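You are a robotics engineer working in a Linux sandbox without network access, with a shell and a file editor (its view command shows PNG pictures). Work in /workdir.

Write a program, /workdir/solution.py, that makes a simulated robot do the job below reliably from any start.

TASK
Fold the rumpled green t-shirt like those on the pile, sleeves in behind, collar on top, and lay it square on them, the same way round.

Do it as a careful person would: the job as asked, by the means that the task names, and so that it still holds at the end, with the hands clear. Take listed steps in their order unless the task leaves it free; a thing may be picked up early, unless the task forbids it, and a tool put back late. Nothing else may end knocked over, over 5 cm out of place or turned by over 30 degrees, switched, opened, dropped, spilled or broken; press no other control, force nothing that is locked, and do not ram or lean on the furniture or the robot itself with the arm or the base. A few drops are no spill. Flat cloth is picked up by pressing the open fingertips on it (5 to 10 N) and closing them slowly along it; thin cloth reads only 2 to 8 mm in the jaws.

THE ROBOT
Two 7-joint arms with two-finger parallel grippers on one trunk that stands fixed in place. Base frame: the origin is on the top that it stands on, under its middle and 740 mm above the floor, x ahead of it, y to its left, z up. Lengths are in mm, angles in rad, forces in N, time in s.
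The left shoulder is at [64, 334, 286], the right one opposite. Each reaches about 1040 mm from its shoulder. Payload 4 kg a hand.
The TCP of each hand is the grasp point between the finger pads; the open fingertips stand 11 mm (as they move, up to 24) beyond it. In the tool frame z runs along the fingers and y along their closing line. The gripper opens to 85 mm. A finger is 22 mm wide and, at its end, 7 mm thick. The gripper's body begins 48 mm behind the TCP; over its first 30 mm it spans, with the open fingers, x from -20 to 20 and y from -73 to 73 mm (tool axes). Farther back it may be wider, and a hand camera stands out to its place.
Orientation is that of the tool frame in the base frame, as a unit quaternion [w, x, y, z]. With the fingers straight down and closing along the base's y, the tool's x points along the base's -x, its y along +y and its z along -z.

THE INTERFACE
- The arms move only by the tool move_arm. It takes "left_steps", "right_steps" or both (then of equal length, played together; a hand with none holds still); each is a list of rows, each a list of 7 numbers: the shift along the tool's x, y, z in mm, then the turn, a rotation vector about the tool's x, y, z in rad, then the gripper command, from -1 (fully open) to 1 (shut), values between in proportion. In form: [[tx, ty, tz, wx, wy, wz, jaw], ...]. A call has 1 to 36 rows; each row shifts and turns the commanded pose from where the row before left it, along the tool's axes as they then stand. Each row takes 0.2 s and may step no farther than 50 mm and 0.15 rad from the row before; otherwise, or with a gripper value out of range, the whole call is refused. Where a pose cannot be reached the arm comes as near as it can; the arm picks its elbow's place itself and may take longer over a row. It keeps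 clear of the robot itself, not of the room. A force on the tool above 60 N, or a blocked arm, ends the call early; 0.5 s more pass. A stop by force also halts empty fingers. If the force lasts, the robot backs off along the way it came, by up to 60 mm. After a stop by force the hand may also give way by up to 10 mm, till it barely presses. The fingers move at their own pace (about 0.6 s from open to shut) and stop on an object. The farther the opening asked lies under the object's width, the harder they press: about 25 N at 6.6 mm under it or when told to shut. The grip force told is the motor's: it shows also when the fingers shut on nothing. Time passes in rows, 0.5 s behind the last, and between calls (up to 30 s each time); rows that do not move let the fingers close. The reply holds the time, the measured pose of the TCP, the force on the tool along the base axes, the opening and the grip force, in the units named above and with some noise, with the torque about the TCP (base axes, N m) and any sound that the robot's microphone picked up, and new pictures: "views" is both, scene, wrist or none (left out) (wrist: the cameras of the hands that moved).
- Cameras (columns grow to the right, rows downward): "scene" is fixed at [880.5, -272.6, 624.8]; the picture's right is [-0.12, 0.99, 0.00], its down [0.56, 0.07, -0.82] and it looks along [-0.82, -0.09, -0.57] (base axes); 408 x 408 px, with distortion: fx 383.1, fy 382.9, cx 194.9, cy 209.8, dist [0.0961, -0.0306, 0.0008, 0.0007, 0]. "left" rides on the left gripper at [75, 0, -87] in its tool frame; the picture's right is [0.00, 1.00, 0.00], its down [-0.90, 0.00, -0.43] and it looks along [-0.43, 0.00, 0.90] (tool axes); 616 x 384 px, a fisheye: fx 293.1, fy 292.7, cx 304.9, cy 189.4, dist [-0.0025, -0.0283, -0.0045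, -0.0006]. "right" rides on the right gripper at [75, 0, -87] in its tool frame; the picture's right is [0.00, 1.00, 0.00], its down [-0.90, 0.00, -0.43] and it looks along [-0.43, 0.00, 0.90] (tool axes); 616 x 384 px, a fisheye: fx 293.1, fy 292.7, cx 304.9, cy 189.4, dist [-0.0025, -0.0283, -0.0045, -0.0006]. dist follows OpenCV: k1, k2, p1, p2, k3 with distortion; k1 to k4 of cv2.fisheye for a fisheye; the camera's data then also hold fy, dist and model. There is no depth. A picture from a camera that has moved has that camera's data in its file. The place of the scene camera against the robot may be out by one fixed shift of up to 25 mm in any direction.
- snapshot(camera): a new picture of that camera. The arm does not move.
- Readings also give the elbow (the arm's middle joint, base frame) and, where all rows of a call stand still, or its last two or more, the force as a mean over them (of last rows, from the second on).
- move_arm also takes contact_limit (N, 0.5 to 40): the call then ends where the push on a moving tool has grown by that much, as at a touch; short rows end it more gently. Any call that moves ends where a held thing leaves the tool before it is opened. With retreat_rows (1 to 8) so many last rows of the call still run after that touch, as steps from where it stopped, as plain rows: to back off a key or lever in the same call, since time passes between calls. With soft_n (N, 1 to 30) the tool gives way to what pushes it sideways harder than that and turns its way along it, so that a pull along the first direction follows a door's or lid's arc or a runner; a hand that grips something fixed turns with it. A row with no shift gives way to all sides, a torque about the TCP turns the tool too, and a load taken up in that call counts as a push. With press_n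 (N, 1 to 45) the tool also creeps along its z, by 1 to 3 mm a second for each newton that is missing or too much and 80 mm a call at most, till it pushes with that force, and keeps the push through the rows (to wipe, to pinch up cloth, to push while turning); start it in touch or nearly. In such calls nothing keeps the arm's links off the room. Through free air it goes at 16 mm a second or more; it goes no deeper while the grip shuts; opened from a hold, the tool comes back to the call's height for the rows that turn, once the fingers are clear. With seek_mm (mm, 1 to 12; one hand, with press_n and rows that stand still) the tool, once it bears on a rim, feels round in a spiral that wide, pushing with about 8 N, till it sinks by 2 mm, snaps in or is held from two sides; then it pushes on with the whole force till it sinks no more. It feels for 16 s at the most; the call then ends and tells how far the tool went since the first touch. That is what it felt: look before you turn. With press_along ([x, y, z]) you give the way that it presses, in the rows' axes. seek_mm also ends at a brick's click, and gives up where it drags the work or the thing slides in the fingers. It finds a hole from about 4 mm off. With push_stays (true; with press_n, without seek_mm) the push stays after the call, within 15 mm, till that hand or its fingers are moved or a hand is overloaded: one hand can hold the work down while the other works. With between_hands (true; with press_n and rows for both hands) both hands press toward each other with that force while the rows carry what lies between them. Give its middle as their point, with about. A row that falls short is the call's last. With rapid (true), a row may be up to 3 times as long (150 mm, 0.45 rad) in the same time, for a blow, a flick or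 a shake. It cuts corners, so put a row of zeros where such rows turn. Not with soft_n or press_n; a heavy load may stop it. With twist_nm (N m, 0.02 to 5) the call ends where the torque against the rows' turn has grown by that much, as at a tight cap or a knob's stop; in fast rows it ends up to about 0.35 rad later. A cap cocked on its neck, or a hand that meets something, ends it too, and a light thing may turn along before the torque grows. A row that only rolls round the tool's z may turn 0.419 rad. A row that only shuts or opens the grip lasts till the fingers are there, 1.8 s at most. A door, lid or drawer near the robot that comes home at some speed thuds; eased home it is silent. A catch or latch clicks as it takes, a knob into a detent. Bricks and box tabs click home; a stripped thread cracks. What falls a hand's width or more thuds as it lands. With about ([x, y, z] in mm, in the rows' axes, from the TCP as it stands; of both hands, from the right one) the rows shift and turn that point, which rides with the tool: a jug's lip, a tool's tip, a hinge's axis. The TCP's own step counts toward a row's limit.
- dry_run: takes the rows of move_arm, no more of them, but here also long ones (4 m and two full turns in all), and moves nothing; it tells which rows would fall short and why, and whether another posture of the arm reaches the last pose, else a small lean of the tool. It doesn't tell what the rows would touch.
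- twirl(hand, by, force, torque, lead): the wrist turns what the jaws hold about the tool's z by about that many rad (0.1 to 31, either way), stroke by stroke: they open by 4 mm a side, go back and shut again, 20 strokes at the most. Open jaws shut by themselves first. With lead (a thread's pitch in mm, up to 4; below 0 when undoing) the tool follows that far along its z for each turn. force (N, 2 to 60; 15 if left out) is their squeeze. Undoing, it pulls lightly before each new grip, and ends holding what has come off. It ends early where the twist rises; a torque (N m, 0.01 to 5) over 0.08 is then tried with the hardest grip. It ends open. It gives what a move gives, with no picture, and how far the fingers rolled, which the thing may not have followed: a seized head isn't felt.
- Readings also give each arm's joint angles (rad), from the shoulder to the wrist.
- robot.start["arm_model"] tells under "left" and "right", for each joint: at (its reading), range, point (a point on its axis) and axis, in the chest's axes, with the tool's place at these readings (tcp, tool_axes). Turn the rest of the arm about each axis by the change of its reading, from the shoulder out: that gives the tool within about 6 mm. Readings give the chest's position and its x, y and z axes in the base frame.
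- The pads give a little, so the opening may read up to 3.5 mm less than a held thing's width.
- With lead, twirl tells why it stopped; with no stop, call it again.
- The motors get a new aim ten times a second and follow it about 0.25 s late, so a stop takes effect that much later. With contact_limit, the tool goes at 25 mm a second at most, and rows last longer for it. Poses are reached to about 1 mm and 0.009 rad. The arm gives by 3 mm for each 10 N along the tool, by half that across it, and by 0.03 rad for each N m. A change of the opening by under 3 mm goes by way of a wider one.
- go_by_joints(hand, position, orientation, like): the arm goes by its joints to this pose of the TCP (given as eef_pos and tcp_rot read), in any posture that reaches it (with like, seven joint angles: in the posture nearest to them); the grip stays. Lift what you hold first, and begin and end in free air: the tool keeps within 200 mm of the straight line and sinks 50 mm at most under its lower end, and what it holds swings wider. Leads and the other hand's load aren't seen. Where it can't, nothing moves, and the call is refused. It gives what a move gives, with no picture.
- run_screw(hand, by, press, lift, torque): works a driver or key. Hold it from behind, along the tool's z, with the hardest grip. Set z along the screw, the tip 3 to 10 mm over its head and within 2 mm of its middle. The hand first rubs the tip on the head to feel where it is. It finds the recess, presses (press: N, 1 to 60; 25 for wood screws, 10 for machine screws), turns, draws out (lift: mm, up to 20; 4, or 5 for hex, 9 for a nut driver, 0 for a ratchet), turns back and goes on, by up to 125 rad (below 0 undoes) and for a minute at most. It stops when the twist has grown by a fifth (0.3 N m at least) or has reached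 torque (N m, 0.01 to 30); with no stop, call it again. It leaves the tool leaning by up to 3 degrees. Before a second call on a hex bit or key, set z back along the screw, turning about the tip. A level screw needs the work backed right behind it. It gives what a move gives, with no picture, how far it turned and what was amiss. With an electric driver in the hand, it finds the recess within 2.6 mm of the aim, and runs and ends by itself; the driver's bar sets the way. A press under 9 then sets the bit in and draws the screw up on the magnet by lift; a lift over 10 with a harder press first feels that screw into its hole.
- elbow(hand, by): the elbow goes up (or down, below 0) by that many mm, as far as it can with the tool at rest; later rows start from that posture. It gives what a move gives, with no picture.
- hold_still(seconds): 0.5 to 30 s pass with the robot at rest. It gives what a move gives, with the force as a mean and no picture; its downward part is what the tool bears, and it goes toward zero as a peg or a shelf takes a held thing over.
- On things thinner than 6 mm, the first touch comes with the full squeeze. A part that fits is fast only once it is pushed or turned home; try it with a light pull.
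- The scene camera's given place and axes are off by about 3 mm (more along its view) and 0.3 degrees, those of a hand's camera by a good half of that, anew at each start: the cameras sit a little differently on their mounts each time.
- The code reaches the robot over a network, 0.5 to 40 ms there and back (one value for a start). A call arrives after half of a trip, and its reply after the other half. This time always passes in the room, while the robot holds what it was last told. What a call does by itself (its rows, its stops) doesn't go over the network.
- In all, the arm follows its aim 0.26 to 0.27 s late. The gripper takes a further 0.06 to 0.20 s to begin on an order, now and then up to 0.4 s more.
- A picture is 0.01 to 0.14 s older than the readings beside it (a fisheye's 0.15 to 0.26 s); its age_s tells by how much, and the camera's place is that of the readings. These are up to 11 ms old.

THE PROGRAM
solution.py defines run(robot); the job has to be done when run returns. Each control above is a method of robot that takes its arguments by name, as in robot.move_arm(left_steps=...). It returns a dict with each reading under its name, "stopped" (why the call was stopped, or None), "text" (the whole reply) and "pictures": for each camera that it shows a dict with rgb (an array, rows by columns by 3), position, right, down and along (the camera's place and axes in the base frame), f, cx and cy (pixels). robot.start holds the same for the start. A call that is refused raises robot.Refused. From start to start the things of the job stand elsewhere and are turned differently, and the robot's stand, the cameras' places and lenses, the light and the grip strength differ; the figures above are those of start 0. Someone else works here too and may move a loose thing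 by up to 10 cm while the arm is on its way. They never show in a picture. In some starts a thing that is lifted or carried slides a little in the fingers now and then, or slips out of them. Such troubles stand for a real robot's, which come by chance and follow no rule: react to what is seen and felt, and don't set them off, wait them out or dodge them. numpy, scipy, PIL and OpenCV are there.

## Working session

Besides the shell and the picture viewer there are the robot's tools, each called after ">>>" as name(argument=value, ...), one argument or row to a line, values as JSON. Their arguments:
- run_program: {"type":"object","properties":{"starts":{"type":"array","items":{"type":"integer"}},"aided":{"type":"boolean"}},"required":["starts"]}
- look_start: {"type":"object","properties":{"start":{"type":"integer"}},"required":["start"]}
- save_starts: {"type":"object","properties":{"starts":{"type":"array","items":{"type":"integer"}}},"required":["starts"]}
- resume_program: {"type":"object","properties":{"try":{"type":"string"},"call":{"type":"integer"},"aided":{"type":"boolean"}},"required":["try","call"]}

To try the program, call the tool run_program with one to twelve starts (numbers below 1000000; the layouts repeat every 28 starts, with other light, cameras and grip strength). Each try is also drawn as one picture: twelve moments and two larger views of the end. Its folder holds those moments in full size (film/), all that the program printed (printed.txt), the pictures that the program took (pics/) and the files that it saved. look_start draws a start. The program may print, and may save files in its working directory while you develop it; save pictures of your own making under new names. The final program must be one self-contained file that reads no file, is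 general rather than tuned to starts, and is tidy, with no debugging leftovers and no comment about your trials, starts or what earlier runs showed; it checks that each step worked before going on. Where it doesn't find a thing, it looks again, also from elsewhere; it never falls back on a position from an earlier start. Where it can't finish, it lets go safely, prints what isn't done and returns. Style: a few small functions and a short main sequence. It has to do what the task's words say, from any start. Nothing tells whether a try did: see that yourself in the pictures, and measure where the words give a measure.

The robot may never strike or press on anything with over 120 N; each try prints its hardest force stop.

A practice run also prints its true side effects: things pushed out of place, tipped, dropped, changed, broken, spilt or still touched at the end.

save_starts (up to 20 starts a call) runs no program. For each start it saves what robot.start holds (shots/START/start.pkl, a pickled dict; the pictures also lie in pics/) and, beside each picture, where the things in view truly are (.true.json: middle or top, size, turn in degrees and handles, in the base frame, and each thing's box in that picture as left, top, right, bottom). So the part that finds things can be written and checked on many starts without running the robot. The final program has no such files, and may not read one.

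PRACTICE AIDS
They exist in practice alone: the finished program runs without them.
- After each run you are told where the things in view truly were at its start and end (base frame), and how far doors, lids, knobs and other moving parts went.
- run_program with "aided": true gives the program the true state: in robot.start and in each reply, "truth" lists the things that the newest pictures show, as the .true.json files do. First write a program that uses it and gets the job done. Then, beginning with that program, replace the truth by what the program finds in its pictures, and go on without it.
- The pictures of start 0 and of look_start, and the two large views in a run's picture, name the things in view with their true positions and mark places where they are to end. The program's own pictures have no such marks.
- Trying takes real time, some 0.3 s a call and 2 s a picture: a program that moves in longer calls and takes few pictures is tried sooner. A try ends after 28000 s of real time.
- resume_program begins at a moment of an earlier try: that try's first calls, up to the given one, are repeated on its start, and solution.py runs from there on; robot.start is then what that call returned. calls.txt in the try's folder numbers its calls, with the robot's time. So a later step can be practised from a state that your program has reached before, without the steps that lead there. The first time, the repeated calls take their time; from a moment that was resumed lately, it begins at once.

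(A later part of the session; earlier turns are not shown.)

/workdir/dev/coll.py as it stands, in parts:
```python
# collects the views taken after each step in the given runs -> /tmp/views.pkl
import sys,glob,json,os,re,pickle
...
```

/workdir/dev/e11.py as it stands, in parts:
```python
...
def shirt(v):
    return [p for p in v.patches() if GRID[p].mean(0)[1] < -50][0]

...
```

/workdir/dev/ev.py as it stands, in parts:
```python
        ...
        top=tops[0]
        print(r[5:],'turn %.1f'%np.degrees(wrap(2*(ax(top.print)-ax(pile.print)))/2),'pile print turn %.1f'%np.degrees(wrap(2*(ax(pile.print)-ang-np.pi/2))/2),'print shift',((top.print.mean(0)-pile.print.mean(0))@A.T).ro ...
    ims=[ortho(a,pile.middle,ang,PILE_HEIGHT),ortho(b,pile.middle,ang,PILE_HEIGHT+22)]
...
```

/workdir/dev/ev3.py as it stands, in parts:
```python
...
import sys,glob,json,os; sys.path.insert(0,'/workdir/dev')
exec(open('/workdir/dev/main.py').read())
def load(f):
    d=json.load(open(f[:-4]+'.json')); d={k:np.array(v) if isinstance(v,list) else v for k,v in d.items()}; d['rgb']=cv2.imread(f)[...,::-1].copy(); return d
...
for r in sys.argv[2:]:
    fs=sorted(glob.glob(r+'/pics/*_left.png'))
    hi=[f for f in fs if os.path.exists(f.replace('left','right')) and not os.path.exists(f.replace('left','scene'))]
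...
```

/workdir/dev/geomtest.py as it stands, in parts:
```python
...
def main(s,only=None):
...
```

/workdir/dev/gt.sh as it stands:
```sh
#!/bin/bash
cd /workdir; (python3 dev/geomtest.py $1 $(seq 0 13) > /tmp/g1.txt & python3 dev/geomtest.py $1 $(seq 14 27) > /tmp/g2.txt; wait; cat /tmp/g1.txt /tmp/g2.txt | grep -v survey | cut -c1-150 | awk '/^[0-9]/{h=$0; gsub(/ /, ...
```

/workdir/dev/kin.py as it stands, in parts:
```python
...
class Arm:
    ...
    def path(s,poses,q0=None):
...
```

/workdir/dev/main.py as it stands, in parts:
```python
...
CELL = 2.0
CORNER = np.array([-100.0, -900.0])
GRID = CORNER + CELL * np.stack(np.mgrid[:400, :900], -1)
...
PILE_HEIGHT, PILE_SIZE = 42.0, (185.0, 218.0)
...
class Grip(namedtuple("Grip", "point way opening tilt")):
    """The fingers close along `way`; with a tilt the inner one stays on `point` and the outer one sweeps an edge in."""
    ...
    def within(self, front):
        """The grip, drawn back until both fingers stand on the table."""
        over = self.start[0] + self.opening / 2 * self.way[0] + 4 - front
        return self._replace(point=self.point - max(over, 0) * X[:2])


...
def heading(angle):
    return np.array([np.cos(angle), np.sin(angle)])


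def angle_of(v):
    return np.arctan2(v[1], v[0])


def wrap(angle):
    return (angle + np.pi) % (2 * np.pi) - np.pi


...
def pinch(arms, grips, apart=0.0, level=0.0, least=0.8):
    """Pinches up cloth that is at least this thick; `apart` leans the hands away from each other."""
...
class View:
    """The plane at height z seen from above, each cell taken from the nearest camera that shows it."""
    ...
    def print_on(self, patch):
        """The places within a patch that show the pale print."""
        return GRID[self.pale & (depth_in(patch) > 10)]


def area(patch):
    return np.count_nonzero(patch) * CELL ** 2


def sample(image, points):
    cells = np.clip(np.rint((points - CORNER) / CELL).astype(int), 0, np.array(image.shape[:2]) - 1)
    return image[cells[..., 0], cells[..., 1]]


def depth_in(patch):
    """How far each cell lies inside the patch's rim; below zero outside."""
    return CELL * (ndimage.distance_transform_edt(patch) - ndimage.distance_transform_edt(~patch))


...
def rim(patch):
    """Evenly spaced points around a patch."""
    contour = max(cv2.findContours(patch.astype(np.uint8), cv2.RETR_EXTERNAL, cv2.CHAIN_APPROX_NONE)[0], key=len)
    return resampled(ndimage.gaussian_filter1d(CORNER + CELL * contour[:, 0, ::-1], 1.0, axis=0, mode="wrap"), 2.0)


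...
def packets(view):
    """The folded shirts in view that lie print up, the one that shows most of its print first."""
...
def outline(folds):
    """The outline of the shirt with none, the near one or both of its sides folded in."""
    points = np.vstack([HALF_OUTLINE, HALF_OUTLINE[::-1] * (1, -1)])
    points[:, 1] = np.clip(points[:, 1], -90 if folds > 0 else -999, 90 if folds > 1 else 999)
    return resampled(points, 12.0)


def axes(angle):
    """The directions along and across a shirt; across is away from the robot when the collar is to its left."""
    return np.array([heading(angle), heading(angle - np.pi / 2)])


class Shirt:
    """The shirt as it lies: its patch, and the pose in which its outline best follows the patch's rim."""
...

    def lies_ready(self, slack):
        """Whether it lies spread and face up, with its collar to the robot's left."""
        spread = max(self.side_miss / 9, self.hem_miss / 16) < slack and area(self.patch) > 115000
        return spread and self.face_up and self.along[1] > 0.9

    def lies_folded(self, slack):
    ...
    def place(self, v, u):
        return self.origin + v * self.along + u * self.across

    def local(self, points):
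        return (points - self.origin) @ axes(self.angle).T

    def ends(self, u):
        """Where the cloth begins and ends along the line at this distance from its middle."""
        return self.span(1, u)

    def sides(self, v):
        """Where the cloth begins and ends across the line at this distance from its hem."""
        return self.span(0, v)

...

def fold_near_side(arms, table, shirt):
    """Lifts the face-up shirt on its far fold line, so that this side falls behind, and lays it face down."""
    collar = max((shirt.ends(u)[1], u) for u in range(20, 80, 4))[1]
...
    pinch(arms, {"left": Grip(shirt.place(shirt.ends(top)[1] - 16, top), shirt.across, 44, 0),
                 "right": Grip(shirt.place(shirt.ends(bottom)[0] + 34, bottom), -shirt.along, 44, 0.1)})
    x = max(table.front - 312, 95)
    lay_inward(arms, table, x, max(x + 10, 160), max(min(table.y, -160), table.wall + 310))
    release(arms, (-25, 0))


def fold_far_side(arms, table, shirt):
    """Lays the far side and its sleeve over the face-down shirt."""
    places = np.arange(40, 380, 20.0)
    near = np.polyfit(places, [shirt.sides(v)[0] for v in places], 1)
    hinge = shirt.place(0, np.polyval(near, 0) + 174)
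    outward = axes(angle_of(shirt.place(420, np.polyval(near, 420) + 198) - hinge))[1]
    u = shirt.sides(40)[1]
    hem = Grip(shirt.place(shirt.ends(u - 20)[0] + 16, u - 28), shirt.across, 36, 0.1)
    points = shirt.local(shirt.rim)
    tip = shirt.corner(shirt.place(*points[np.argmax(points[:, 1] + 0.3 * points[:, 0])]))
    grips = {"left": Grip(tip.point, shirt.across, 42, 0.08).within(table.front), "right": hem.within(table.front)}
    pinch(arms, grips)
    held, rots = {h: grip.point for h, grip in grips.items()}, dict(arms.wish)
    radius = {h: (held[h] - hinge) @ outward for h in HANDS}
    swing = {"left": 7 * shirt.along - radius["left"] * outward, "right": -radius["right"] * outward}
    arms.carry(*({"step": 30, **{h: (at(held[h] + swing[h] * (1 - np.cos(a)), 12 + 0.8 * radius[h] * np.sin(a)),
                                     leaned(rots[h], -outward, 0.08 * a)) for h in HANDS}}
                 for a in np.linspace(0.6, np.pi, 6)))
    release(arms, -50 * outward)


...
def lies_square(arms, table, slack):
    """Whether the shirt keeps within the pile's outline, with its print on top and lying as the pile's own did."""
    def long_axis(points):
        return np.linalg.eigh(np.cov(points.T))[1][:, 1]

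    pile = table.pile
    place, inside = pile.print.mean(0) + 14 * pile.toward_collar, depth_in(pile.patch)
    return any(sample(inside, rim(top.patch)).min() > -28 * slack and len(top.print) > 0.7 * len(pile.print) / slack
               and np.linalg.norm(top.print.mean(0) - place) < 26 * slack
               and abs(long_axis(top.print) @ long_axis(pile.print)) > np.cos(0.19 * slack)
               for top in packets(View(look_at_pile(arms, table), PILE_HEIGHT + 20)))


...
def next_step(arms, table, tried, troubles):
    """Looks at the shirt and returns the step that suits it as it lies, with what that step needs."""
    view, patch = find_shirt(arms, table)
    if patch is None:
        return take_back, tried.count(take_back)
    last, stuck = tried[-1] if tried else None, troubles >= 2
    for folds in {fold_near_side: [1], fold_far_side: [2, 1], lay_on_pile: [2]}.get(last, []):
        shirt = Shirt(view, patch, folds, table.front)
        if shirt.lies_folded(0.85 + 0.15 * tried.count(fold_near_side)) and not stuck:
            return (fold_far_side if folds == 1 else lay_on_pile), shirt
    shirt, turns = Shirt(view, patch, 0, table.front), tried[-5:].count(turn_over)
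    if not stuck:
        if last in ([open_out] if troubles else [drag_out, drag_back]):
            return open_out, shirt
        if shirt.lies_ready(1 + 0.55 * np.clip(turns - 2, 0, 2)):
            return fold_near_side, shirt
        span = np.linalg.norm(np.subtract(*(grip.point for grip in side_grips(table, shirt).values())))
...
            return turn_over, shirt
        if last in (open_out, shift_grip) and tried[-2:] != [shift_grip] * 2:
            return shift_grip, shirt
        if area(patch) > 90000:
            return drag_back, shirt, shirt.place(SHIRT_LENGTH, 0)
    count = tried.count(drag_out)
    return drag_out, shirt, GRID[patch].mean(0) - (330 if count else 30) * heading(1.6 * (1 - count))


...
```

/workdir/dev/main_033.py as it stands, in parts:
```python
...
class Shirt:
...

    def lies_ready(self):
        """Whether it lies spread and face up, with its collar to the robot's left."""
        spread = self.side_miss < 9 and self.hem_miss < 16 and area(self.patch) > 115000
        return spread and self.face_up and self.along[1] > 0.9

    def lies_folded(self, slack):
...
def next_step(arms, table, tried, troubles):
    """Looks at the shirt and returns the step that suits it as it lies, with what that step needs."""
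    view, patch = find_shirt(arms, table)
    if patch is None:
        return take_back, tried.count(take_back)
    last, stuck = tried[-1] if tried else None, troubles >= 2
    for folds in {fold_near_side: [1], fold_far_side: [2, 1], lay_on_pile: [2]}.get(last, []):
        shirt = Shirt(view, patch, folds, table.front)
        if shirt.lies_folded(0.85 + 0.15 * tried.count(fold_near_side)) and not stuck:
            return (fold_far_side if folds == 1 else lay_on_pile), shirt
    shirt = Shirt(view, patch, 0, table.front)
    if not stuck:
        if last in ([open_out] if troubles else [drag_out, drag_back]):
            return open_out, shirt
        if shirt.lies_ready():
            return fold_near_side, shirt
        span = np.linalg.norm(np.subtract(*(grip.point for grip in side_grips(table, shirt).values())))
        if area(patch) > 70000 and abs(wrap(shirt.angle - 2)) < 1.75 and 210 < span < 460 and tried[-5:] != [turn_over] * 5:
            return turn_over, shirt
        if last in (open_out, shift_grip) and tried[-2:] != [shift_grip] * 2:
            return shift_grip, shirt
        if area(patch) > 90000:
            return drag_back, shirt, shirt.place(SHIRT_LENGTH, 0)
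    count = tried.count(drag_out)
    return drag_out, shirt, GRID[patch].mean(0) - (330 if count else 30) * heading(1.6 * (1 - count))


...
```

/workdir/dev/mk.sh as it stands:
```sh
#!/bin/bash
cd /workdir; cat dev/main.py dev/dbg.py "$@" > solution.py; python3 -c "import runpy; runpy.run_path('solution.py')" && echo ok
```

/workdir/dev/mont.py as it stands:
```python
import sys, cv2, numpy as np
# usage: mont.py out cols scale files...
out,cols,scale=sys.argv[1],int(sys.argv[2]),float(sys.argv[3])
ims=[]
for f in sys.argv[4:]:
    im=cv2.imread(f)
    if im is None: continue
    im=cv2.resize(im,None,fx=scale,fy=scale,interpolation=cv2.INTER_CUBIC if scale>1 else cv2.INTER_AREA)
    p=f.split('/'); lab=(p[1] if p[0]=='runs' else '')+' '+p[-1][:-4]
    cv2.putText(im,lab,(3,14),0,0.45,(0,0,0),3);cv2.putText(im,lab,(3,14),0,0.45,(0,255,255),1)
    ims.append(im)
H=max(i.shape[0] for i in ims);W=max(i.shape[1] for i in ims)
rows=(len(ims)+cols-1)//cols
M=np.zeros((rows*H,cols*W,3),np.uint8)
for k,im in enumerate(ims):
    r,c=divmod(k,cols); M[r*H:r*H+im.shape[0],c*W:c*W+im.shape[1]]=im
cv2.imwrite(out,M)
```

View /tmp/a.png

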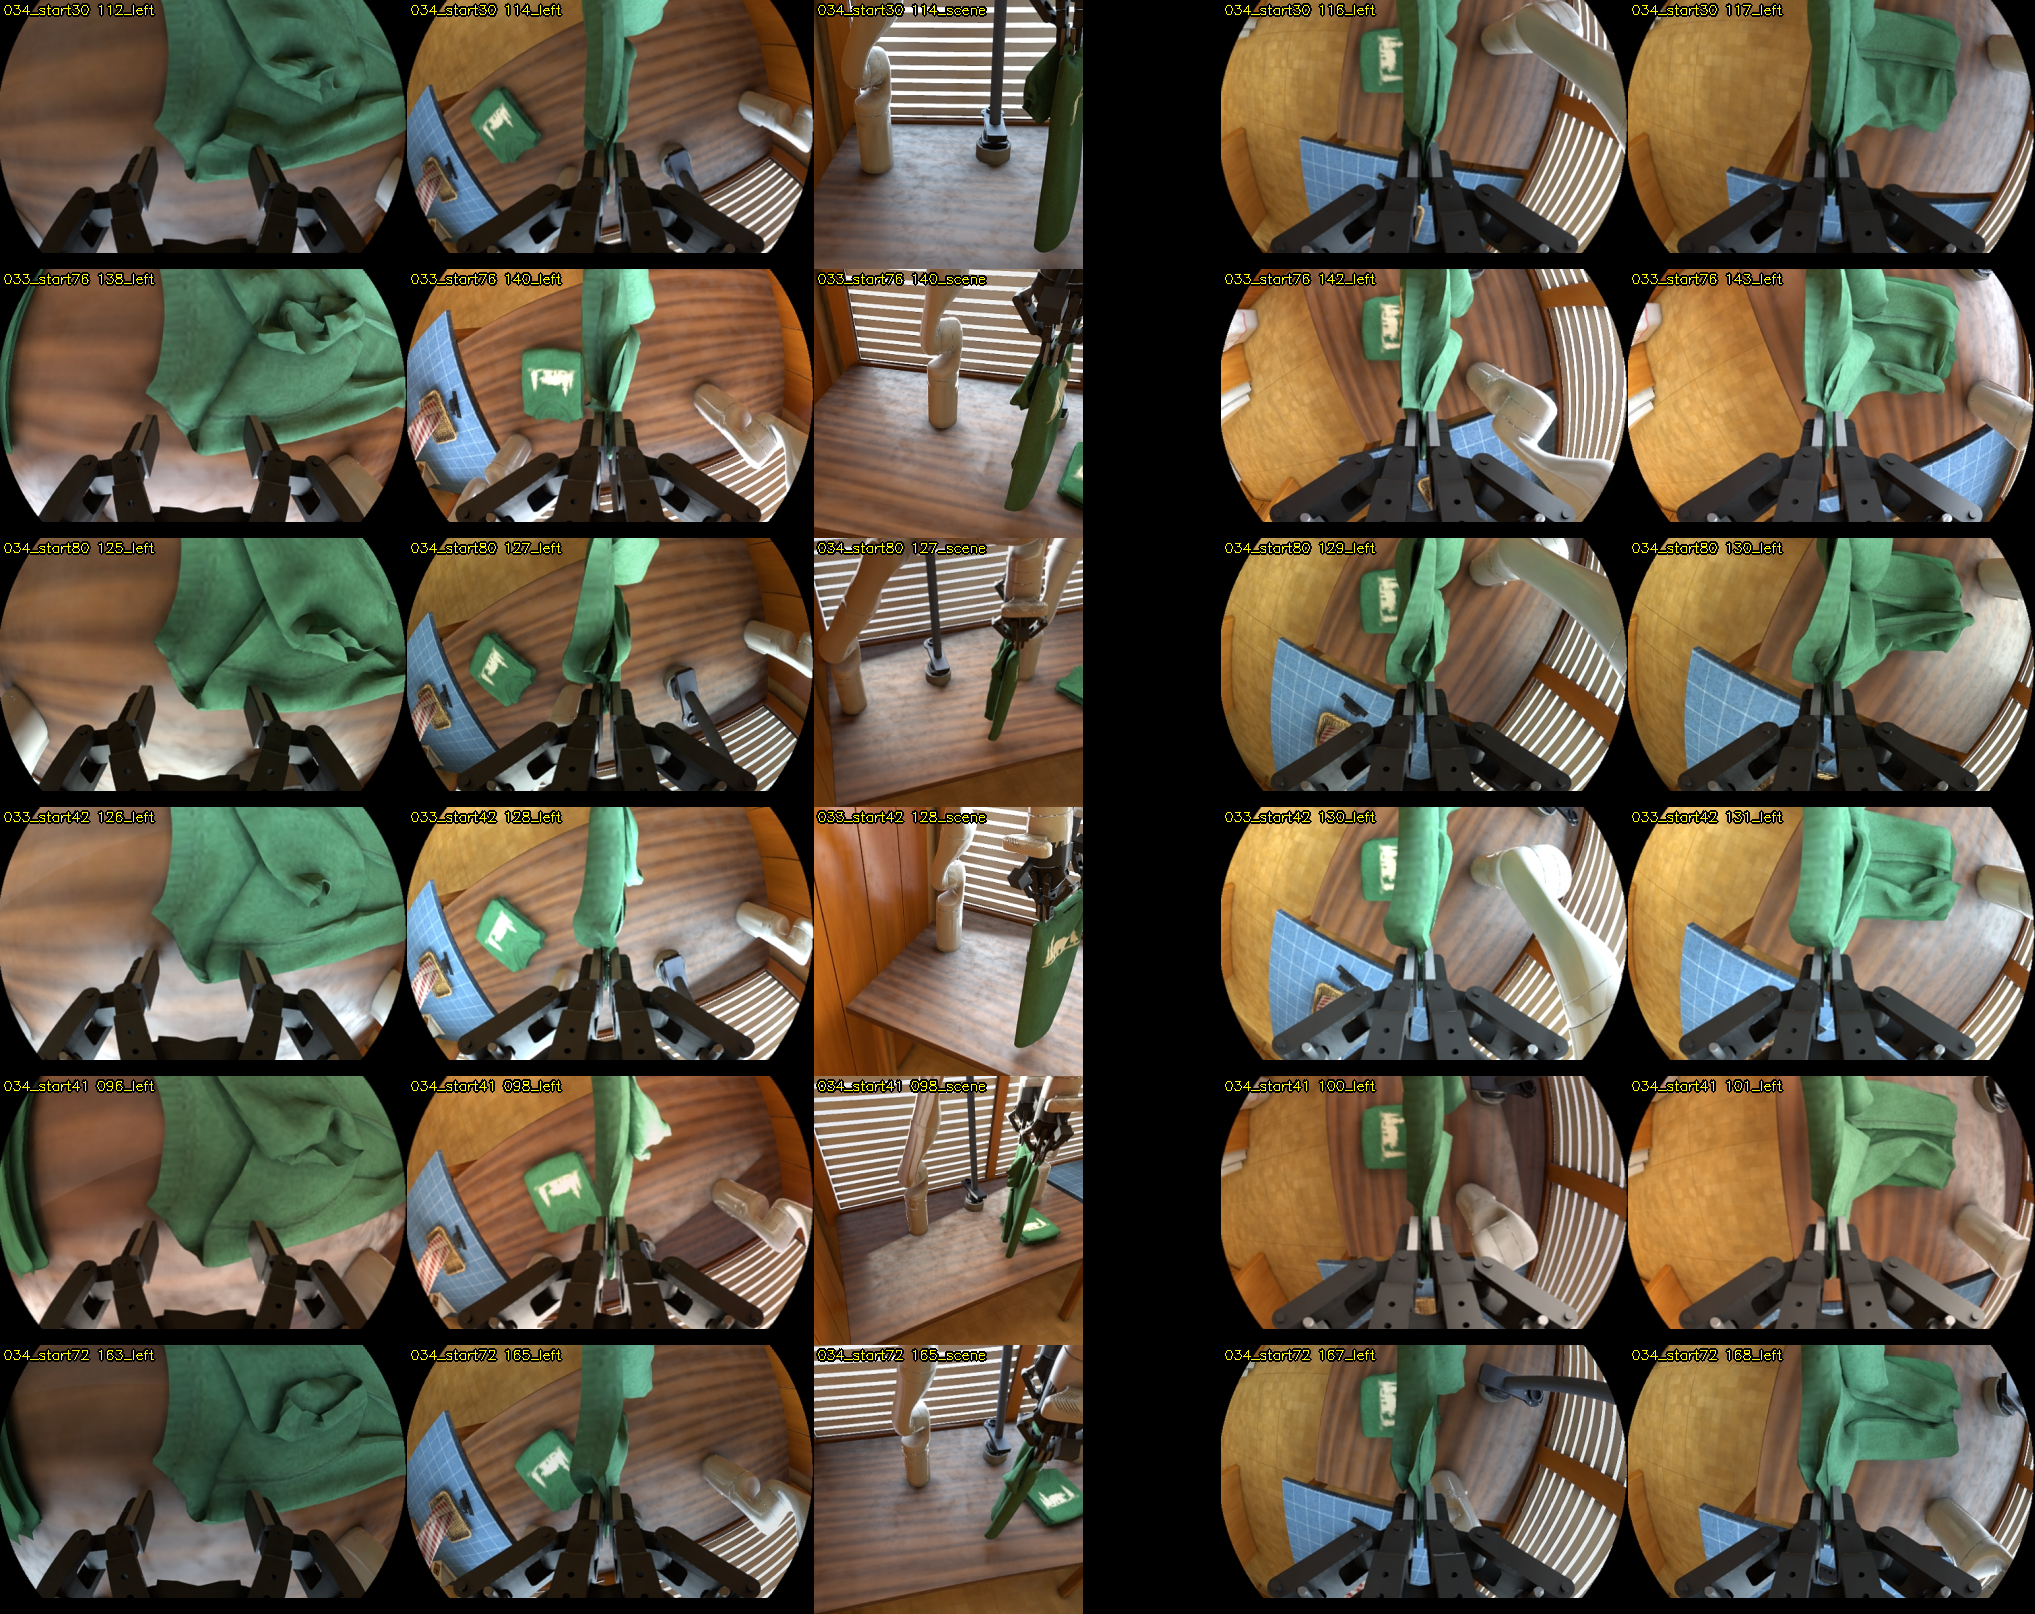

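```bash
cd /workdir; cat > dev/rd.py <<'E'
import sys,pickle
exec(open('/workdir/dev/main.py').read())
V=pickle.load(open('/tmp/views.pkl','rb'))
class Vw(View):
    def __init__(s,d): s.pale=np.unpackbits(d['pale']).reshape(400,900)>0
def px(p,c): return tuple(int(x) for x in ((np.asarray(p)-c)[::-1]/CELL*1.1+(150,110)))
T=[]
for d in V:
    patch=np.unpackbits(d['patch']).reshape(400,900)>0
    if area(patch)<104000 or len(Vw(d).print_on(patch))*4<800: continue
    s=Shirt(Vw(d),patch,0,d['front'])
    if s.along[1]<0.85: continue
    if d['step']=='fold_near_side' and len(sys.argv)<2: continue
    if d['step']!='fold_near_side' and len(sys.argv)>1: continue
    c=GRID[patch].mean(0); P=np.stack(np.mgrid[-110:130,-150:140],-1)*CELL/1.1+c
    im=cv2.remap(d['rgb'],((P[...,1]-CORNER[1])/CELL).astype('f'),((P[...,0]-CORNER[0])/CELL-40).astype('f'),cv2.INTER_CUBIC)
    for p in s.origin+s.outline@axes(s.angle): cv2.circle(im,px(p,c),0,(255,0,255),-1)
    collar=max((s.ends(u)[1],u) for u in range(20,80,4))[1]
    top,bottom=collar+40,s.sides(s.ends(90)[0]+40)[1]-52
    g=s.place(s.ends(top)[1]-16,top); cv2.line(im,px(g-22*s.across,c),px(g+22*s.across,c),(255,0,0),2)
    g=s.place(s.ends(bottom)[0]+34,bottom); cv2.line(im,px(g,c),px(g-44*s.along,c),(0,128,255),2)
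    cv2.putText(im,'%s %s %s'%(d['run'].replace('start',''),d['name'][:3],d['last'][:5]),(2,12),0,0.42,(255,255,0),1)
    cv2.putText(im,'%.0fk %.1f/%.0f/%.0f a%.0f c%d b%d'%(area(patch)/1000,s.miss,s.side_miss,s.hem_miss,np.degrees(s.angle),collar,bottom),(2,26),0,0.42,(255,255,255),1)
    T.append((s.side_miss/9+s.hem_miss/16,im))
T=[t[1] for t in sorted(T,key=lambda t:t[0])]; print(len(T))
while len(T)%7: T.append(T[0]*0)
cv2.imwrite('/tmp/a.png',np.vstack([np.hstack(T[i:i+7]) for i in range(0,len(T),7)])[...,::-1])
E
python3 dev/rd.py
```

```text
26
```

View /tmp/a.png

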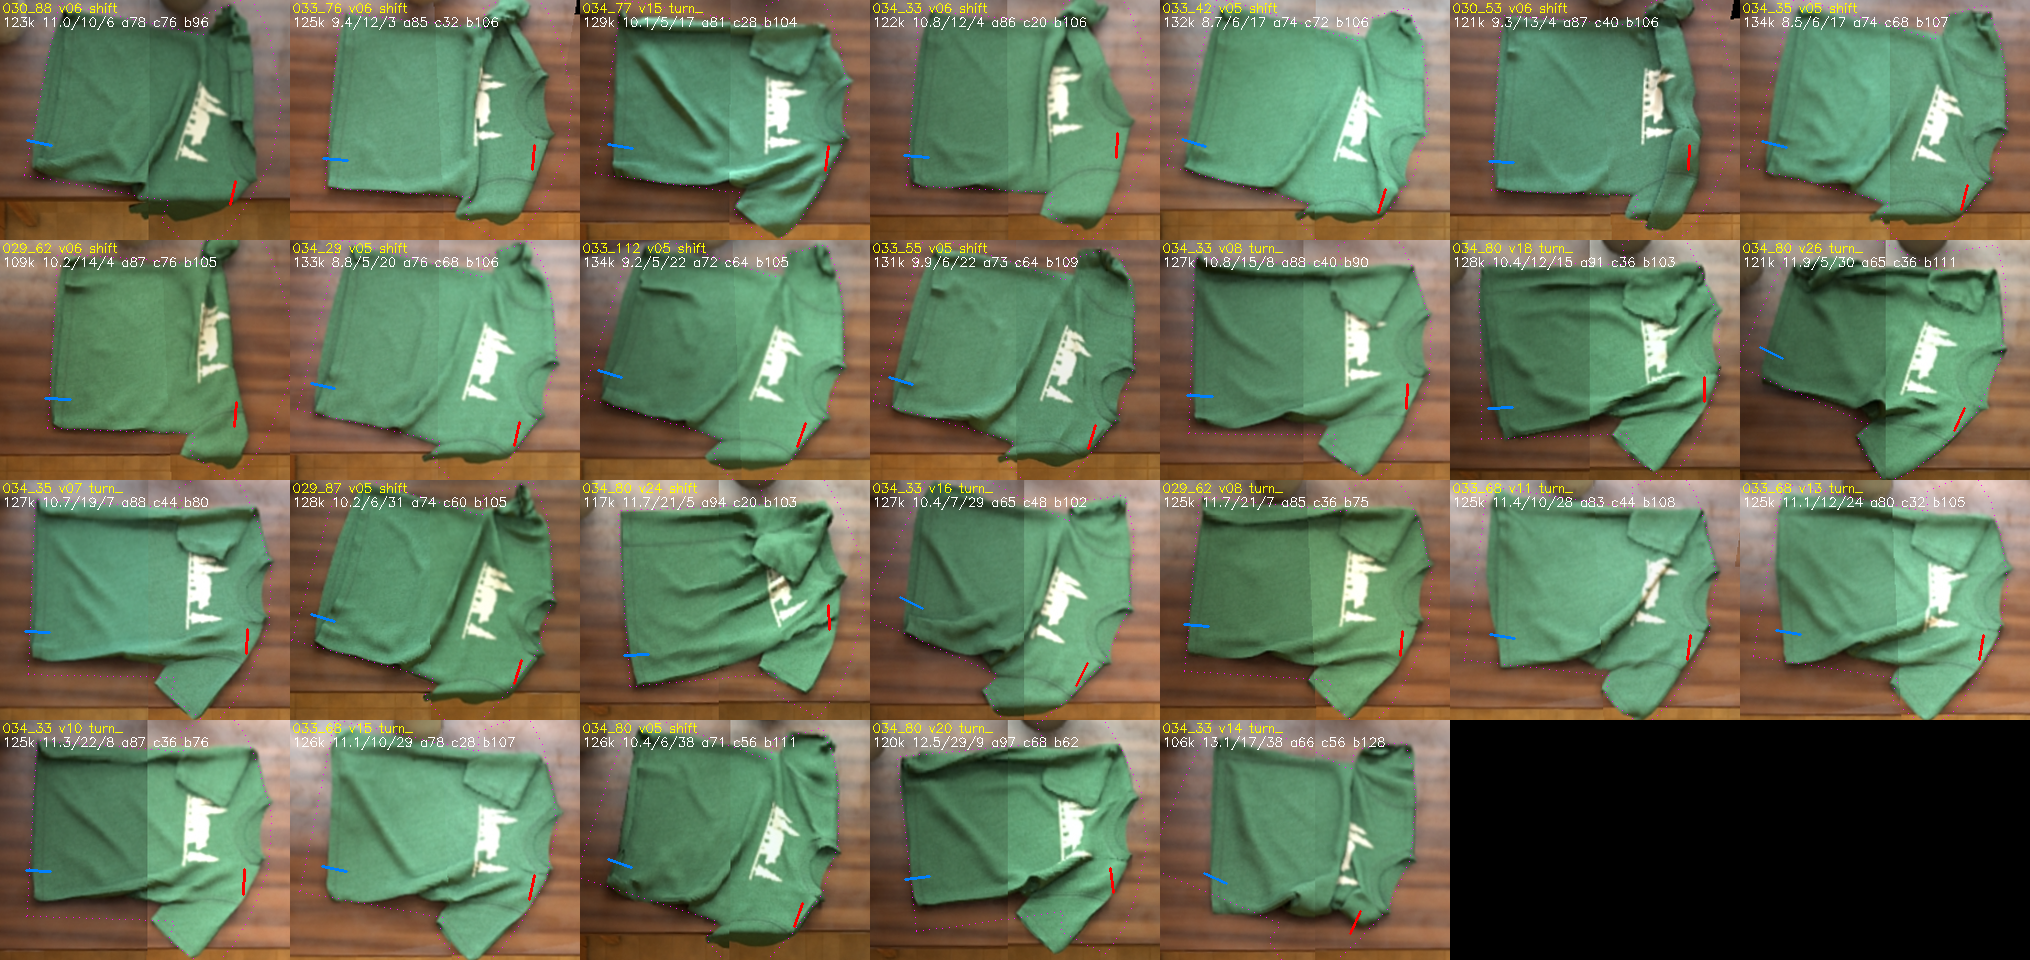

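```bash
cd /workdir; cat > /tmp/m.py <<'E'
import sys,pickle
exec(open('/workdir/dev/main.py').read())
V=pickle.load(open('/tmp/views.pkl','rb'))
class Vw(View):
    def __init__(s,d): s.pale=np.unpackbits(d['pale']).reshape(400,900)>0
for d in V:
    patch=np.unpackbits(d['patch']).reshape(400,900)>0
    if area(patch)<104000 or len(Vw(d).print_on(patch))*4<800: continue
    s=Shirt(Vw(d),patch,0,d['front'])
    if s.along[1]<0.85: continue
    pv,collar=max((s.ends(u)[1],u) for u in range(20,80,4)); top=collar+40; g=s.place(s.ends(top)[1]-16,top); pr=s.local(s.print)
    print('%-13s %s %-5s -> %-9s %.0fk %4.1f/%2.0f/%2.0f a%.0f c%d  peak-print v %.0f u %.0f  far end u %.0f  edge %.0f  slope %.0f'%(d['run'],d['name'][:3],d['last'][:5],d['step'][:9],area(patch)/1000,s.miss,s.side_miss,s.hem_miss,np.degrees(s.angle),collar,pv-pr[:,0].mean(),collar-pr[:,1].mean(),collar-np.percentile(pr[:,1],98),d['front']-g[0],pv-s.ends(top)[1]))
E
python3 /tmp/m.py
cat > dev/ev4.py <<'E'
import sys,glob,json,os
exec(open('/workdir/dev/main.py').read())
def load(f):
    d=json.load(open(f[:-4]+'.json')); d={k:np.array(v) if isinstance(v,list) else v for k,v in d.items()}; d['rgb']=cv2.imread(f)[...,::-1].copy(); return d
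def ax(p): return angle_of(np.linalg.eigh(np.cov(p.T))[1][:,1])
for r in sys.argv[1:]:
    fs=sorted(glob.glob(r+'/pics/*_left.png'))
    hi=[f for f in fs if os.path.exists(f.replace('left','right')) and not os.path.exists(f.replace('left','scene'))]
    for i in range(4,len(hi)-1):
        if len([f for f in fs if hi[i]<f<hi[i+1]])<8: continue
        pile=packets(View([load(hi[i])],PILE_HEIGHT))[0]; top=packets(View([load(hi[i+1])],PILE_HEIGHT+20))[0]; d=depth_in(pile.patch); A=np.array([-pile.toward_collar,heading(angle_of(-pile.toward_collar)+np.pi/2)])
        print('%-14s over %2.0f area>8 %4.0f >12 %4.0f >16 %4.0f'%(r[5:],-d[top.patch].min(),*[area(top.patch&(d<-k)) for k in (8,12,16)]),'shift',((top.print.mean(0)-pile.print.mean(0))@A.T).round(),'turn %.1f'%np.degrees(wrap(2*(ax(top.print)-ax(pile.print)))/2),'%.2f'%(len(top.print)/len(pile.print)))
E
python3 dev/ev4.py runs/029_* runs/030_* runs/033_* runs/034_*
```

```text
029_start54   v09 turn_ -> fold_near 128k 10.6/ 6/16 a84 c40  peak-print v 126 u 45  far end u -20  edge 114  slope 10
029_start60   v06 shift -> fold_near 129k  8.2/ 7/ 5 a78 c68  peak-print v 127 u 77  far end u 11  edge -1  slope 20
029_start62   v06 shift -> turn_over 109k 10.2/14/ 4 a87 c76  peak-print v 59 u 87  far end u 30  edge 69  slope -12
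029_start62   v08 turn_ -> turn_over 125k 11.7/21/ 7 a85 c36  peak-print v 121 u 61  far end u -3  edge 111  slope 15
029_start62   v10 turn_ -> fold_near 131k  9.0/ 6/15 a83 c44  peak-print v 124 u 45  far end u -19  edge 116  slope 13
029_start87   v05 shift -> turn_over 128k 10.2/ 6/31 a74 c60  peak-print v 129 u 73  far end u 6  edge 33  slope 19
029_start87   v07 turn_ -> fold_near 129k 10.0/ 5/10 a80 c36  peak-print v 128 u 48  far end u -13  edge 116  slope 11
030_start45   v05 shift -> fold_near 137k  7.8/ 7/11 a78 c68  peak-print v 125 u 76  far end u 11  edge 52  slope 21
030_start50   v05 shift -> fold_near 130k  9.1/ 9/ 3 a81 c76  peak-print v 126 u 84  far end u 20  edge 30  slope 25
030_start53   v06 shift -> turn_over 121k  9.3/13/ 4 a87 c40  peak-print v 89 u 58  far end u -2  edge 98  slope 3
030_start53   v08 turn_ -> fold_near 134k  8.2/ 6/10 a87 c48  peak-print v 134 u 58  far end u -6  edge 108  slope 20
030_start88   v06 shift -> turn_over 123k 11.0/10/ 6 a78 c76  peak-print v 120 u 76  far end u 9  edge 5  slope 18
030_start88   v08 turn_ -> fold_near 126k  9.6/ 5/ 5 a89 c48  peak-print v 128 u 48  far end u -14  edge 74  slope 20
033_start112  v05 shift -> turn_over 134k  9.2/ 5/22 a72 c64  peak-print v 123 u 72  far end u 8  edge 41  slope 21
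033_start112  v07 turn_ -> fold_near 137k  6.7/ 4/ 6 a86 c48  peak-print v 128 u 52  far end u -12  edge 110  slope 13
033_start36   v05 shift -> fold_near 130k  9.7/ 6/ 4 a78 c60  peak-print v 129 u 71  far end u 5  edge 45  slope 17
033_start42   v05 shift -> turn_over 132k  8.7/ 6/17 a74 c72  peak-print v 116 u 81  far end u 21  edge 12  slope 16
033_start42   v07 turn_ -> fold_near 136k  6.5/ 4/ 6 a87 c44  peak-print v 134 u 47  far end u -15  edge 109  slope 18
033_start55   v05 shift -> turn_over 131k  9.9/ 6/22 a73 c64  peak-print v 124 u 77  far end u 11  edge 23  slope 21
033_start55   v07 turn_ -> fold_near 129k  9.7/ 5/ 8 a82 c36  peak-print v 134 u 47  far end u -15  edge 109  slope 16
033_start66   v05 shift -> fold_near 135k  8.3/ 6/11 a77 c64  peak-print v 133 u 70  far end u 4  edge 32  slope 20
033_start68   v11 turn_ -> turn_over 125k 11.4/10/28 a83 c44  peak-print v 110 u 58  far end u -1  edge 107  slope 15
033_start68   v13 turn_ -> turn_over 125k 11.1/12/24 a80 c32  peak-print v 120 u 46  far end u -13  edge 119  slope 13
033_start68   v15 turn_ -> drag_back 126k 11.1/10/29 a78 c28  peak-print v 121 u 37  far end u -25  edge 121  slope 11
033_start76   v06 shift -> turn_over 125k  9.4/12/ 3 a85 c32  peak-print v 128 u 44  far end u -11  edge 91  slope 15
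033_start76   v08 turn_ -> fold_near 136k  7.3/ 5/ 8 a85 c48  peak-print v 134 u 57  far end u -8  edge 102  slope 19
033_start82   v09 turn_ -> fold_near 137k  6.6/ 5/ 4 a94 c48  peak-print v 128 u 53  far end u -8  edge 125  slope 17
034_start29   v05 shift -> turn_over 133k  8.8/ 5/20 a76 c68  peak-print v 125 u 78  far end u 12  edge 28  slope 22
034_start29   v07 turn_ -> fold_near 130k  9.6/ 5/ 7 a83 c44  peak-print v 129 u 52  far end u -10  edge 114  slope 17
034_start30   v06 shift -> fold_near 132k  9.2/ 7/ 4 a81 c32  peak-print v 137 u 49  far end u -14  edge 91  slope 14
034_start30   v15 turn_ -> fold_near 127k 10.1/ 4/10 a80 c40  peak-print v 127 u 41  far end u -21  edge 119  slope 13
034_start33   v06 shift -> turn_over 122k 10.8/12/ 4 a86 c20  peak-print v 134 u 38  far end u -23  edge 123  slope 7
034_start33   v08 turn_ -> turn_over 127k 10.8/15/ 8 a88 c40  peak-print v 128 u 49  far end u -8  edge 117  slope 19
034_start33   v10 turn_ -> turn_over 125k 11.3/22/ 8 a87 c36  peak-print v 121 u 56  far end u -4  edge 118  slope 16
034_start33   v14 turn_ -> turn_over 106k 13.1/17/38 a66 c56  peak-print v 107 u 76  far end u 17  edge 46  slope 31
034_start33   v16 turn_ -> turn_over 127k 10.4/ 7/29 a65 c48  peak-print v 133 u 61  far end u -4  edge 49  slope 20
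034_start33   v18 turn_ -> fold_near 119k 12.8/26/ 9 a87 c44  peak-print v 113 u 57  far end u -4  edge 109  slope 18
034_start35   v05 shift -> turn_over 134k  8.5/ 6/17 a74 c68  peak-print v 123 u 80  far end u 14  edge 24  slope 22
034_start35   v07 turn_ -> turn_over 127k 10.7/19/ 7 a88 c44  peak-print v 123 u 58  far end u -4  edge 115  slope 16
034_start35   v09 turn_ -> fold_near 131k  9.7/ 5/ 9 a81 c44  peak-print v 126 u 46  far end u -18  edge 115  slope 12
034_start41   v05 shift -> fold_near 129k  9.6/ 7/ 2 a72 c52  peak-print v 136 u 64  far end u -1  edge 29  slope 19
034_start41   v14 turn_ -> fold_near 124k 10.2/ 3/ 8 a82 c48  peak-print v 142 u 45  far end u -13  edge 112  slope 18
034_start72   v10 turn_ -> fold_near 135k  7.8/ 4/ 4 a84 c36  peak-print v 141 u 54  far end u -4  edge 113  slope 18
034_start77   v06 turn_ -> fold_near 135k  7.0/ 5/ 7 a86 c40  peak-print v 134 u 48  far end u -16  edge 116  slope 17
034_start77   v15 turn_ -> turn_over 129k 10.1/ 5/17 a81 c28  peak-print v 131 u 35  far end u -29  edge 113  slope 14
034_start77   v17 turn_ -> fold_near 128k 10.8/ 5/15 a83 c48  peak-print v 128 u 46  far end u -17  edge 106  slope 19
034_start80   v05 shift -> turn_over 126k 10.4/ 6/38 a71 c56  peak-print v 120 u 73  far end u 9  edge 26  slope 17
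034_start80   v07 turn_ -> fold_near 137k  6.8/ 6/ 4 a89 c60  peak-print v 122 u 62  far end u -0  edge 96  slope 13
034_start80   v18 turn_ -> turn_over 128k 10.4/12/15 a91 c36  peak-print v 113 u 44  far end u 5  edge 137  slope 11
034_start80   v20 turn_ -> turn_over 120k 12.5/29/ 9 a97 c68  peak-print v 100 u 69  far end u 14  edge 112  slope 23
034_start80   v24 shift -> turn_over 117k 11.7/21/ 5 a94 c20  peak-print v 106 u 3  far end u -34  edge 149  slope 7
034_start80   v26 turn_ -> turn_over 121k 11.9/ 5/30 a65 c36  peak-print v 141 u 40  far end u -24  edge 86  slope 20
034_start80   v28 turn_ -> fold_near 124k 12.2/15/21 a89 c36  peak-print v 112 u 51  far end u 0  edge 108  slope 17
029_start54    over 33 area>8 2356 >12 1372 >16  808 shift [-32.   9.] turn 4.6 1.03
029_start60    over 19 area>8 1228 >12  308 >16   72 shift [-6. 10.] turn 2.7 0.82
029_start62    over 22 area>8  756 >12  340 >16  136 shift [-22.  16.] turn 10.4 0.91
029_start87    over 24 area>8  796 >12  364 >16  156 shift [-16.  -7.] turn 0.8 1.06
030_start45    over 20 area>8  816 >12  264 >16   72 shift [-12.  -3.] turn 4.2 1.00
030_start50    over 18 area>8  624 >12  216 >16   44 shift [-24.   1.] turn 3.5 1.01
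030_start53    over 16 area>8  180 >12   44 >16    4 shift [-11.  -9.] turn -1.0 0.91
030_start88    over 18 area>8  772 >12  116 >16   24 shift [-23.  -7.] turn 8.0 1.04
033_start112   over 36 area>8 4604 >12 3728 >16 2944 shift [-33.  13.] turn -3.1 0.90
033_start36    over 10 area>8   56 >12    0 >16    0 shift [-11. -11.] turn 1.5 0.93
033_start42    over  6 area>8    0 >12    0 >16    0 shift [ 8. -4.] turn 5.0 0.97
033_start55    over 14 area>8  328 >12   32 >16    0 shift [5. 3.] turn 9.5 0.96
033_start66    over  8 area>8    0 >12    0 >16    0 shift [-4. -3.] turn -5.1 1.03
033_start76    over 30 area>8 3148 >12 2448 >16 1828 shift [1. 9.] turn -1.3 1.00
033_start82    over 16 area>8 1048 >12  112 >16    0 shift [-17.   6.] turn -1.8 1.04
034_start29    over 10 area>8   48 >12    0 >16    0 shift [-9. 12.] turn 6.1 0.89
034_start30    over 31 area>8 2560 >12 1860 >16 1184 shift [-3. -6.] turn -1.2 0.99
034_start30    over 18 area>8  204 >12   72 >16   16 shift [-8.  5.] turn 6.0 1.15
034_start35    over 10 area>8   60 >12    0 >16    0 shift [-1. 19.] turn 4.9 0.99
034_start41    over 12 area>8  128 >12    0 >16    0 shift [-6. -2.] turn -0.8 0.99
034_start41    over 13 area>8  348 >12    4 >16    0 shift [-15.   5.] turn -2.0 0.94
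034_start72    over 11 area>8  120 >12    0 >16    0 shift [-4.  6.] turn -3.5 1.02
034_start77    over  9 area>8   12 >12    0 >16    0 shift [-5.  0.] turn -3.2 1.02
034_start77    over 13 area>8  140 >12   16 >16    0 shift [-0.  7.] turn 2.6 1.07
034_start80    over 34 area>8  792 >12  472 >16  352 shift [-4.  5.] turn 5.8 0.96
```

```bash
cd /workdir; python3 - <<'E'
s=open('dev/main.py').read()
def rep(a,b):
    global s
    assert s.count(a)==1,(a,s.count(a)); s=s.replace(a,b)
rep('''    def lies_ready(self, slack):
        """Whether it lies spread and face up, with its collar to the robot's left."""
        spread = max(self.side_miss / 9, self.hem_miss / 16) < slack and area(self.patch) > 115000
        return spread and self.face_up and self.along[1] > 0.9
''','''    def lies_ready(self):
        """Whether it lies spread and face up, with its collar to the robot's left and not rolled under."""
        spread = self.side_miss < 24 and self.hem_miss < 32 and area(self.patch) > 119000 and self.along[1] > 0.88
        return spread and self.face_up and self.collar_peak()[0] > self.local(self.print)[:, 0].mean() + 108
''')
rep('''    def ends(self, u):''','''    def collar_peak(self):
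        """The far end of the collar, along and across the shirt."""
        return max((self.ends(u)[1], u) for u in range(20, 80, 4))

    def ends(self, u):''')
rep('''    collar = max((shirt.ends(u)[1], u) for u in range(20, 80, 4))[1]
    top, bottom = np.clip(collar + 49, 82, 104), shirt.sides(40)[1] - 52
    pinch(arms, {"left": Grip(shirt.place(shirt.ends(top)[1] - 16, top), shirt.across, 44, 0),
                 "right": Grip(shirt.place(shirt.ends(bottom)[0] + 34, bottom), -shirt.along, 44, 0.1)})
''','''    top, bottom = np.clip(shirt.collar_peak()[1] + 39, 70, 104), shirt.sides(shirt.ends(90)[0] + 40)[1] - 52
    shoulder = Grip(shirt.place(shirt.ends(top)[1] - 16, top), shirt.across, 44, 0).within(table.front + 8)
    hem = Grip(shirt.place(shirt.ends(bottom)[0] + 34, bottom), -shirt.along, 44, 0.1)
    pinch(arms, {"left": shoulder, "right": hem})
''')
rep("if shirt.lies_ready(1 + 0.55 * np.clip(turns - 2, 0, 2)):","if shirt.lies_ready():")
rep("np.polyval(near, 0) + 174","np.polyval(near, 0) + 172")
rep('''    place, inside = pile.print.mean(0) + 14 * pile.toward_collar, depth_in(pile.patch)
    return any(sample(inside, rim(top.patch)).min() > -28 * slack and len(top.print) > 0.7 * len(pile.print) / slack
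''','''    place, beyond = pile.print.mean(0) + 10 * pile.toward_collar, depth_in(pile.patch) < -12 * slack
    return any(area(top.patch & beyond) < 900 * slack and len(top.print) > 0.7 * len(pile.print) / slack
''')
open('dev/main.py','w').write(s)
E
awk 'length>120{print FILENAME": "FNR": "length}' dev/main.py; sed -n '/^def next_step/,/^def fold_and_lay/p' dev/main.py; python3 dev/mont.py /tmp/a.png 2 1.0 runs/034_start80/film/11_*.png runs/034_start33/film/11_*.png
```

```text
def next_step(arms, table, tried, troubles):
    """Looks at the shirt and returns the step that suits it as it lies, with what that step needs."""
    view, patch = find_shirt(arms, table)
    if patch is None:
        return take_back, tried.count(take_back)
    last, stuck = tried[-1] if tried else None, troubles >= 2
    for folds in {fold_near_side: [1], fold_far_side: [2, 1], lay_on_pile: [2]}.get(last, []):
        shirt = Shirt(view, patch, folds, table.front)
        if shirt.lies_folded(0.85 + 0.15 * tried.count(fold_near_side)) and not stuck:
            return (fold_far_side if folds == 1 else lay_on_pile), shirt
    shirt, turns = Shirt(view, patch, 0, table.front), tried[-5:].count(turn_over)
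    if not stuck:
        if last in ([open_out] if troubles else [drag_out, drag_back]):
            return open_out, shirt
        if shirt.lies_ready():
            return fold_near_side, shirt
        span = np.linalg.norm(np.subtract(*(grip.point for grip in side_grips(table, shirt).values())))
        if area(patch) > 70000 and abs(wrap(shirt.angle - 2)) < 1.75 and 210 < span < 460 and turns < 5:
            return turn_over, shirt
        if last in (open_out, shift_grip) and tried[-2:] != [shift_grip] * 2:
            return shift_grip, shirt
        if area(patch) > 90000:
            return drag_back, shirt, shirt.place(SHIRT_LENGTH, 0)
    count = tried.count(drag_out)
    return drag_out, shirt, GRID[patch].mean(0) - (330 if count else 30) * heading(1.6 * (1 - count))


def fold_and_lay(arms, table):
```

View /workdir/runs/034_start29/film.png

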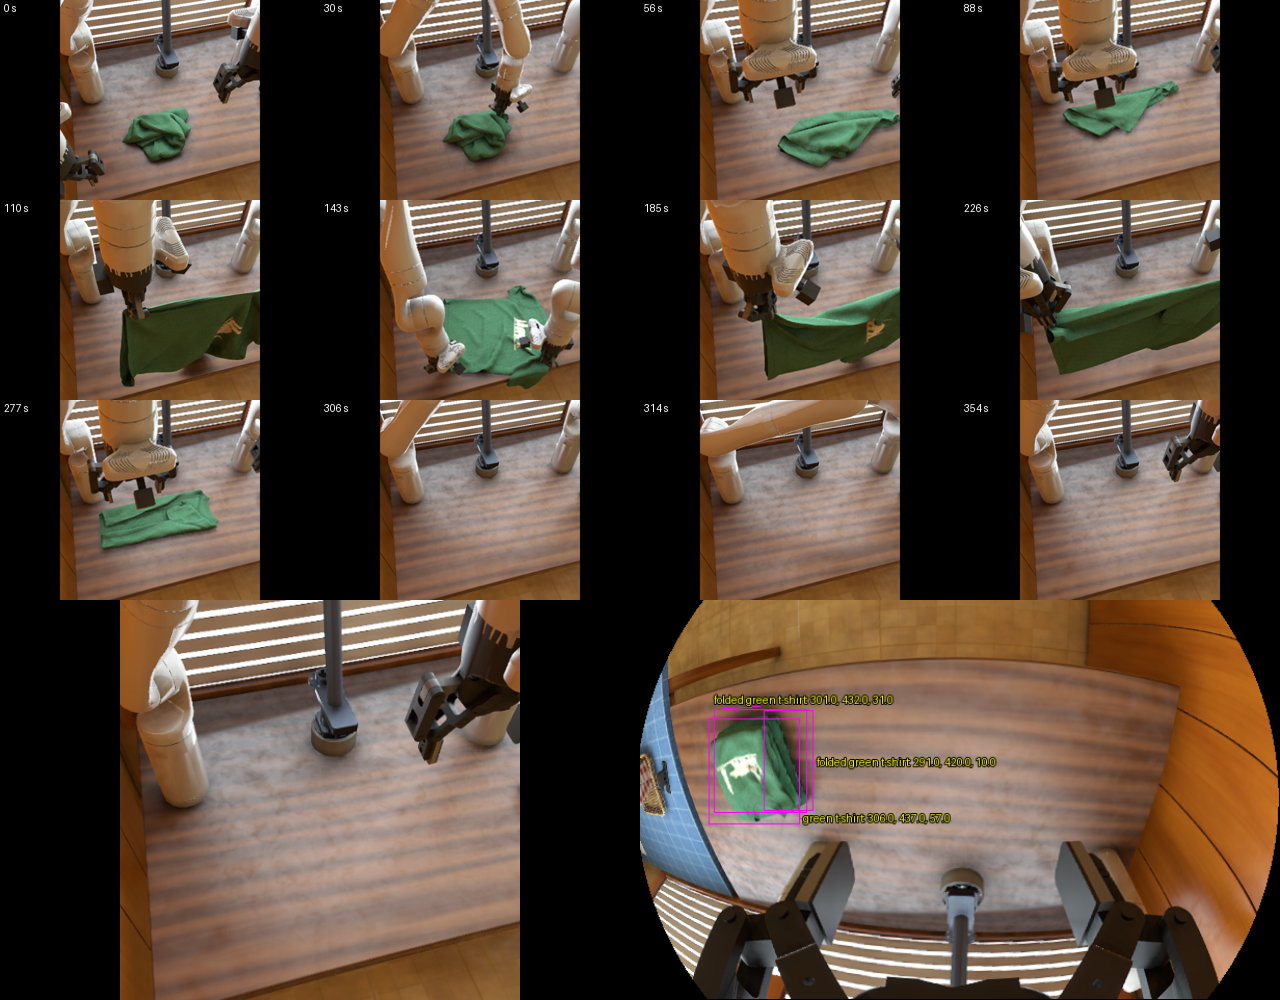

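```bash
cd /workdir; cat > dev/short.py <<'E'

MOST_STEPS = 18
_lies_square = lies_square
def lies_square(arms, table, slack):
    ok = _lies_square(arms, table, slack); print('SQUARE', ok)
    return ok or slack > 1.2
E
cp dev/main.py dev/main_035.py; dev/gt.sh "near" | grep -E "TROUBLE|Error" ; dev/mk.sh dev/short.py
```

```text
ok
```

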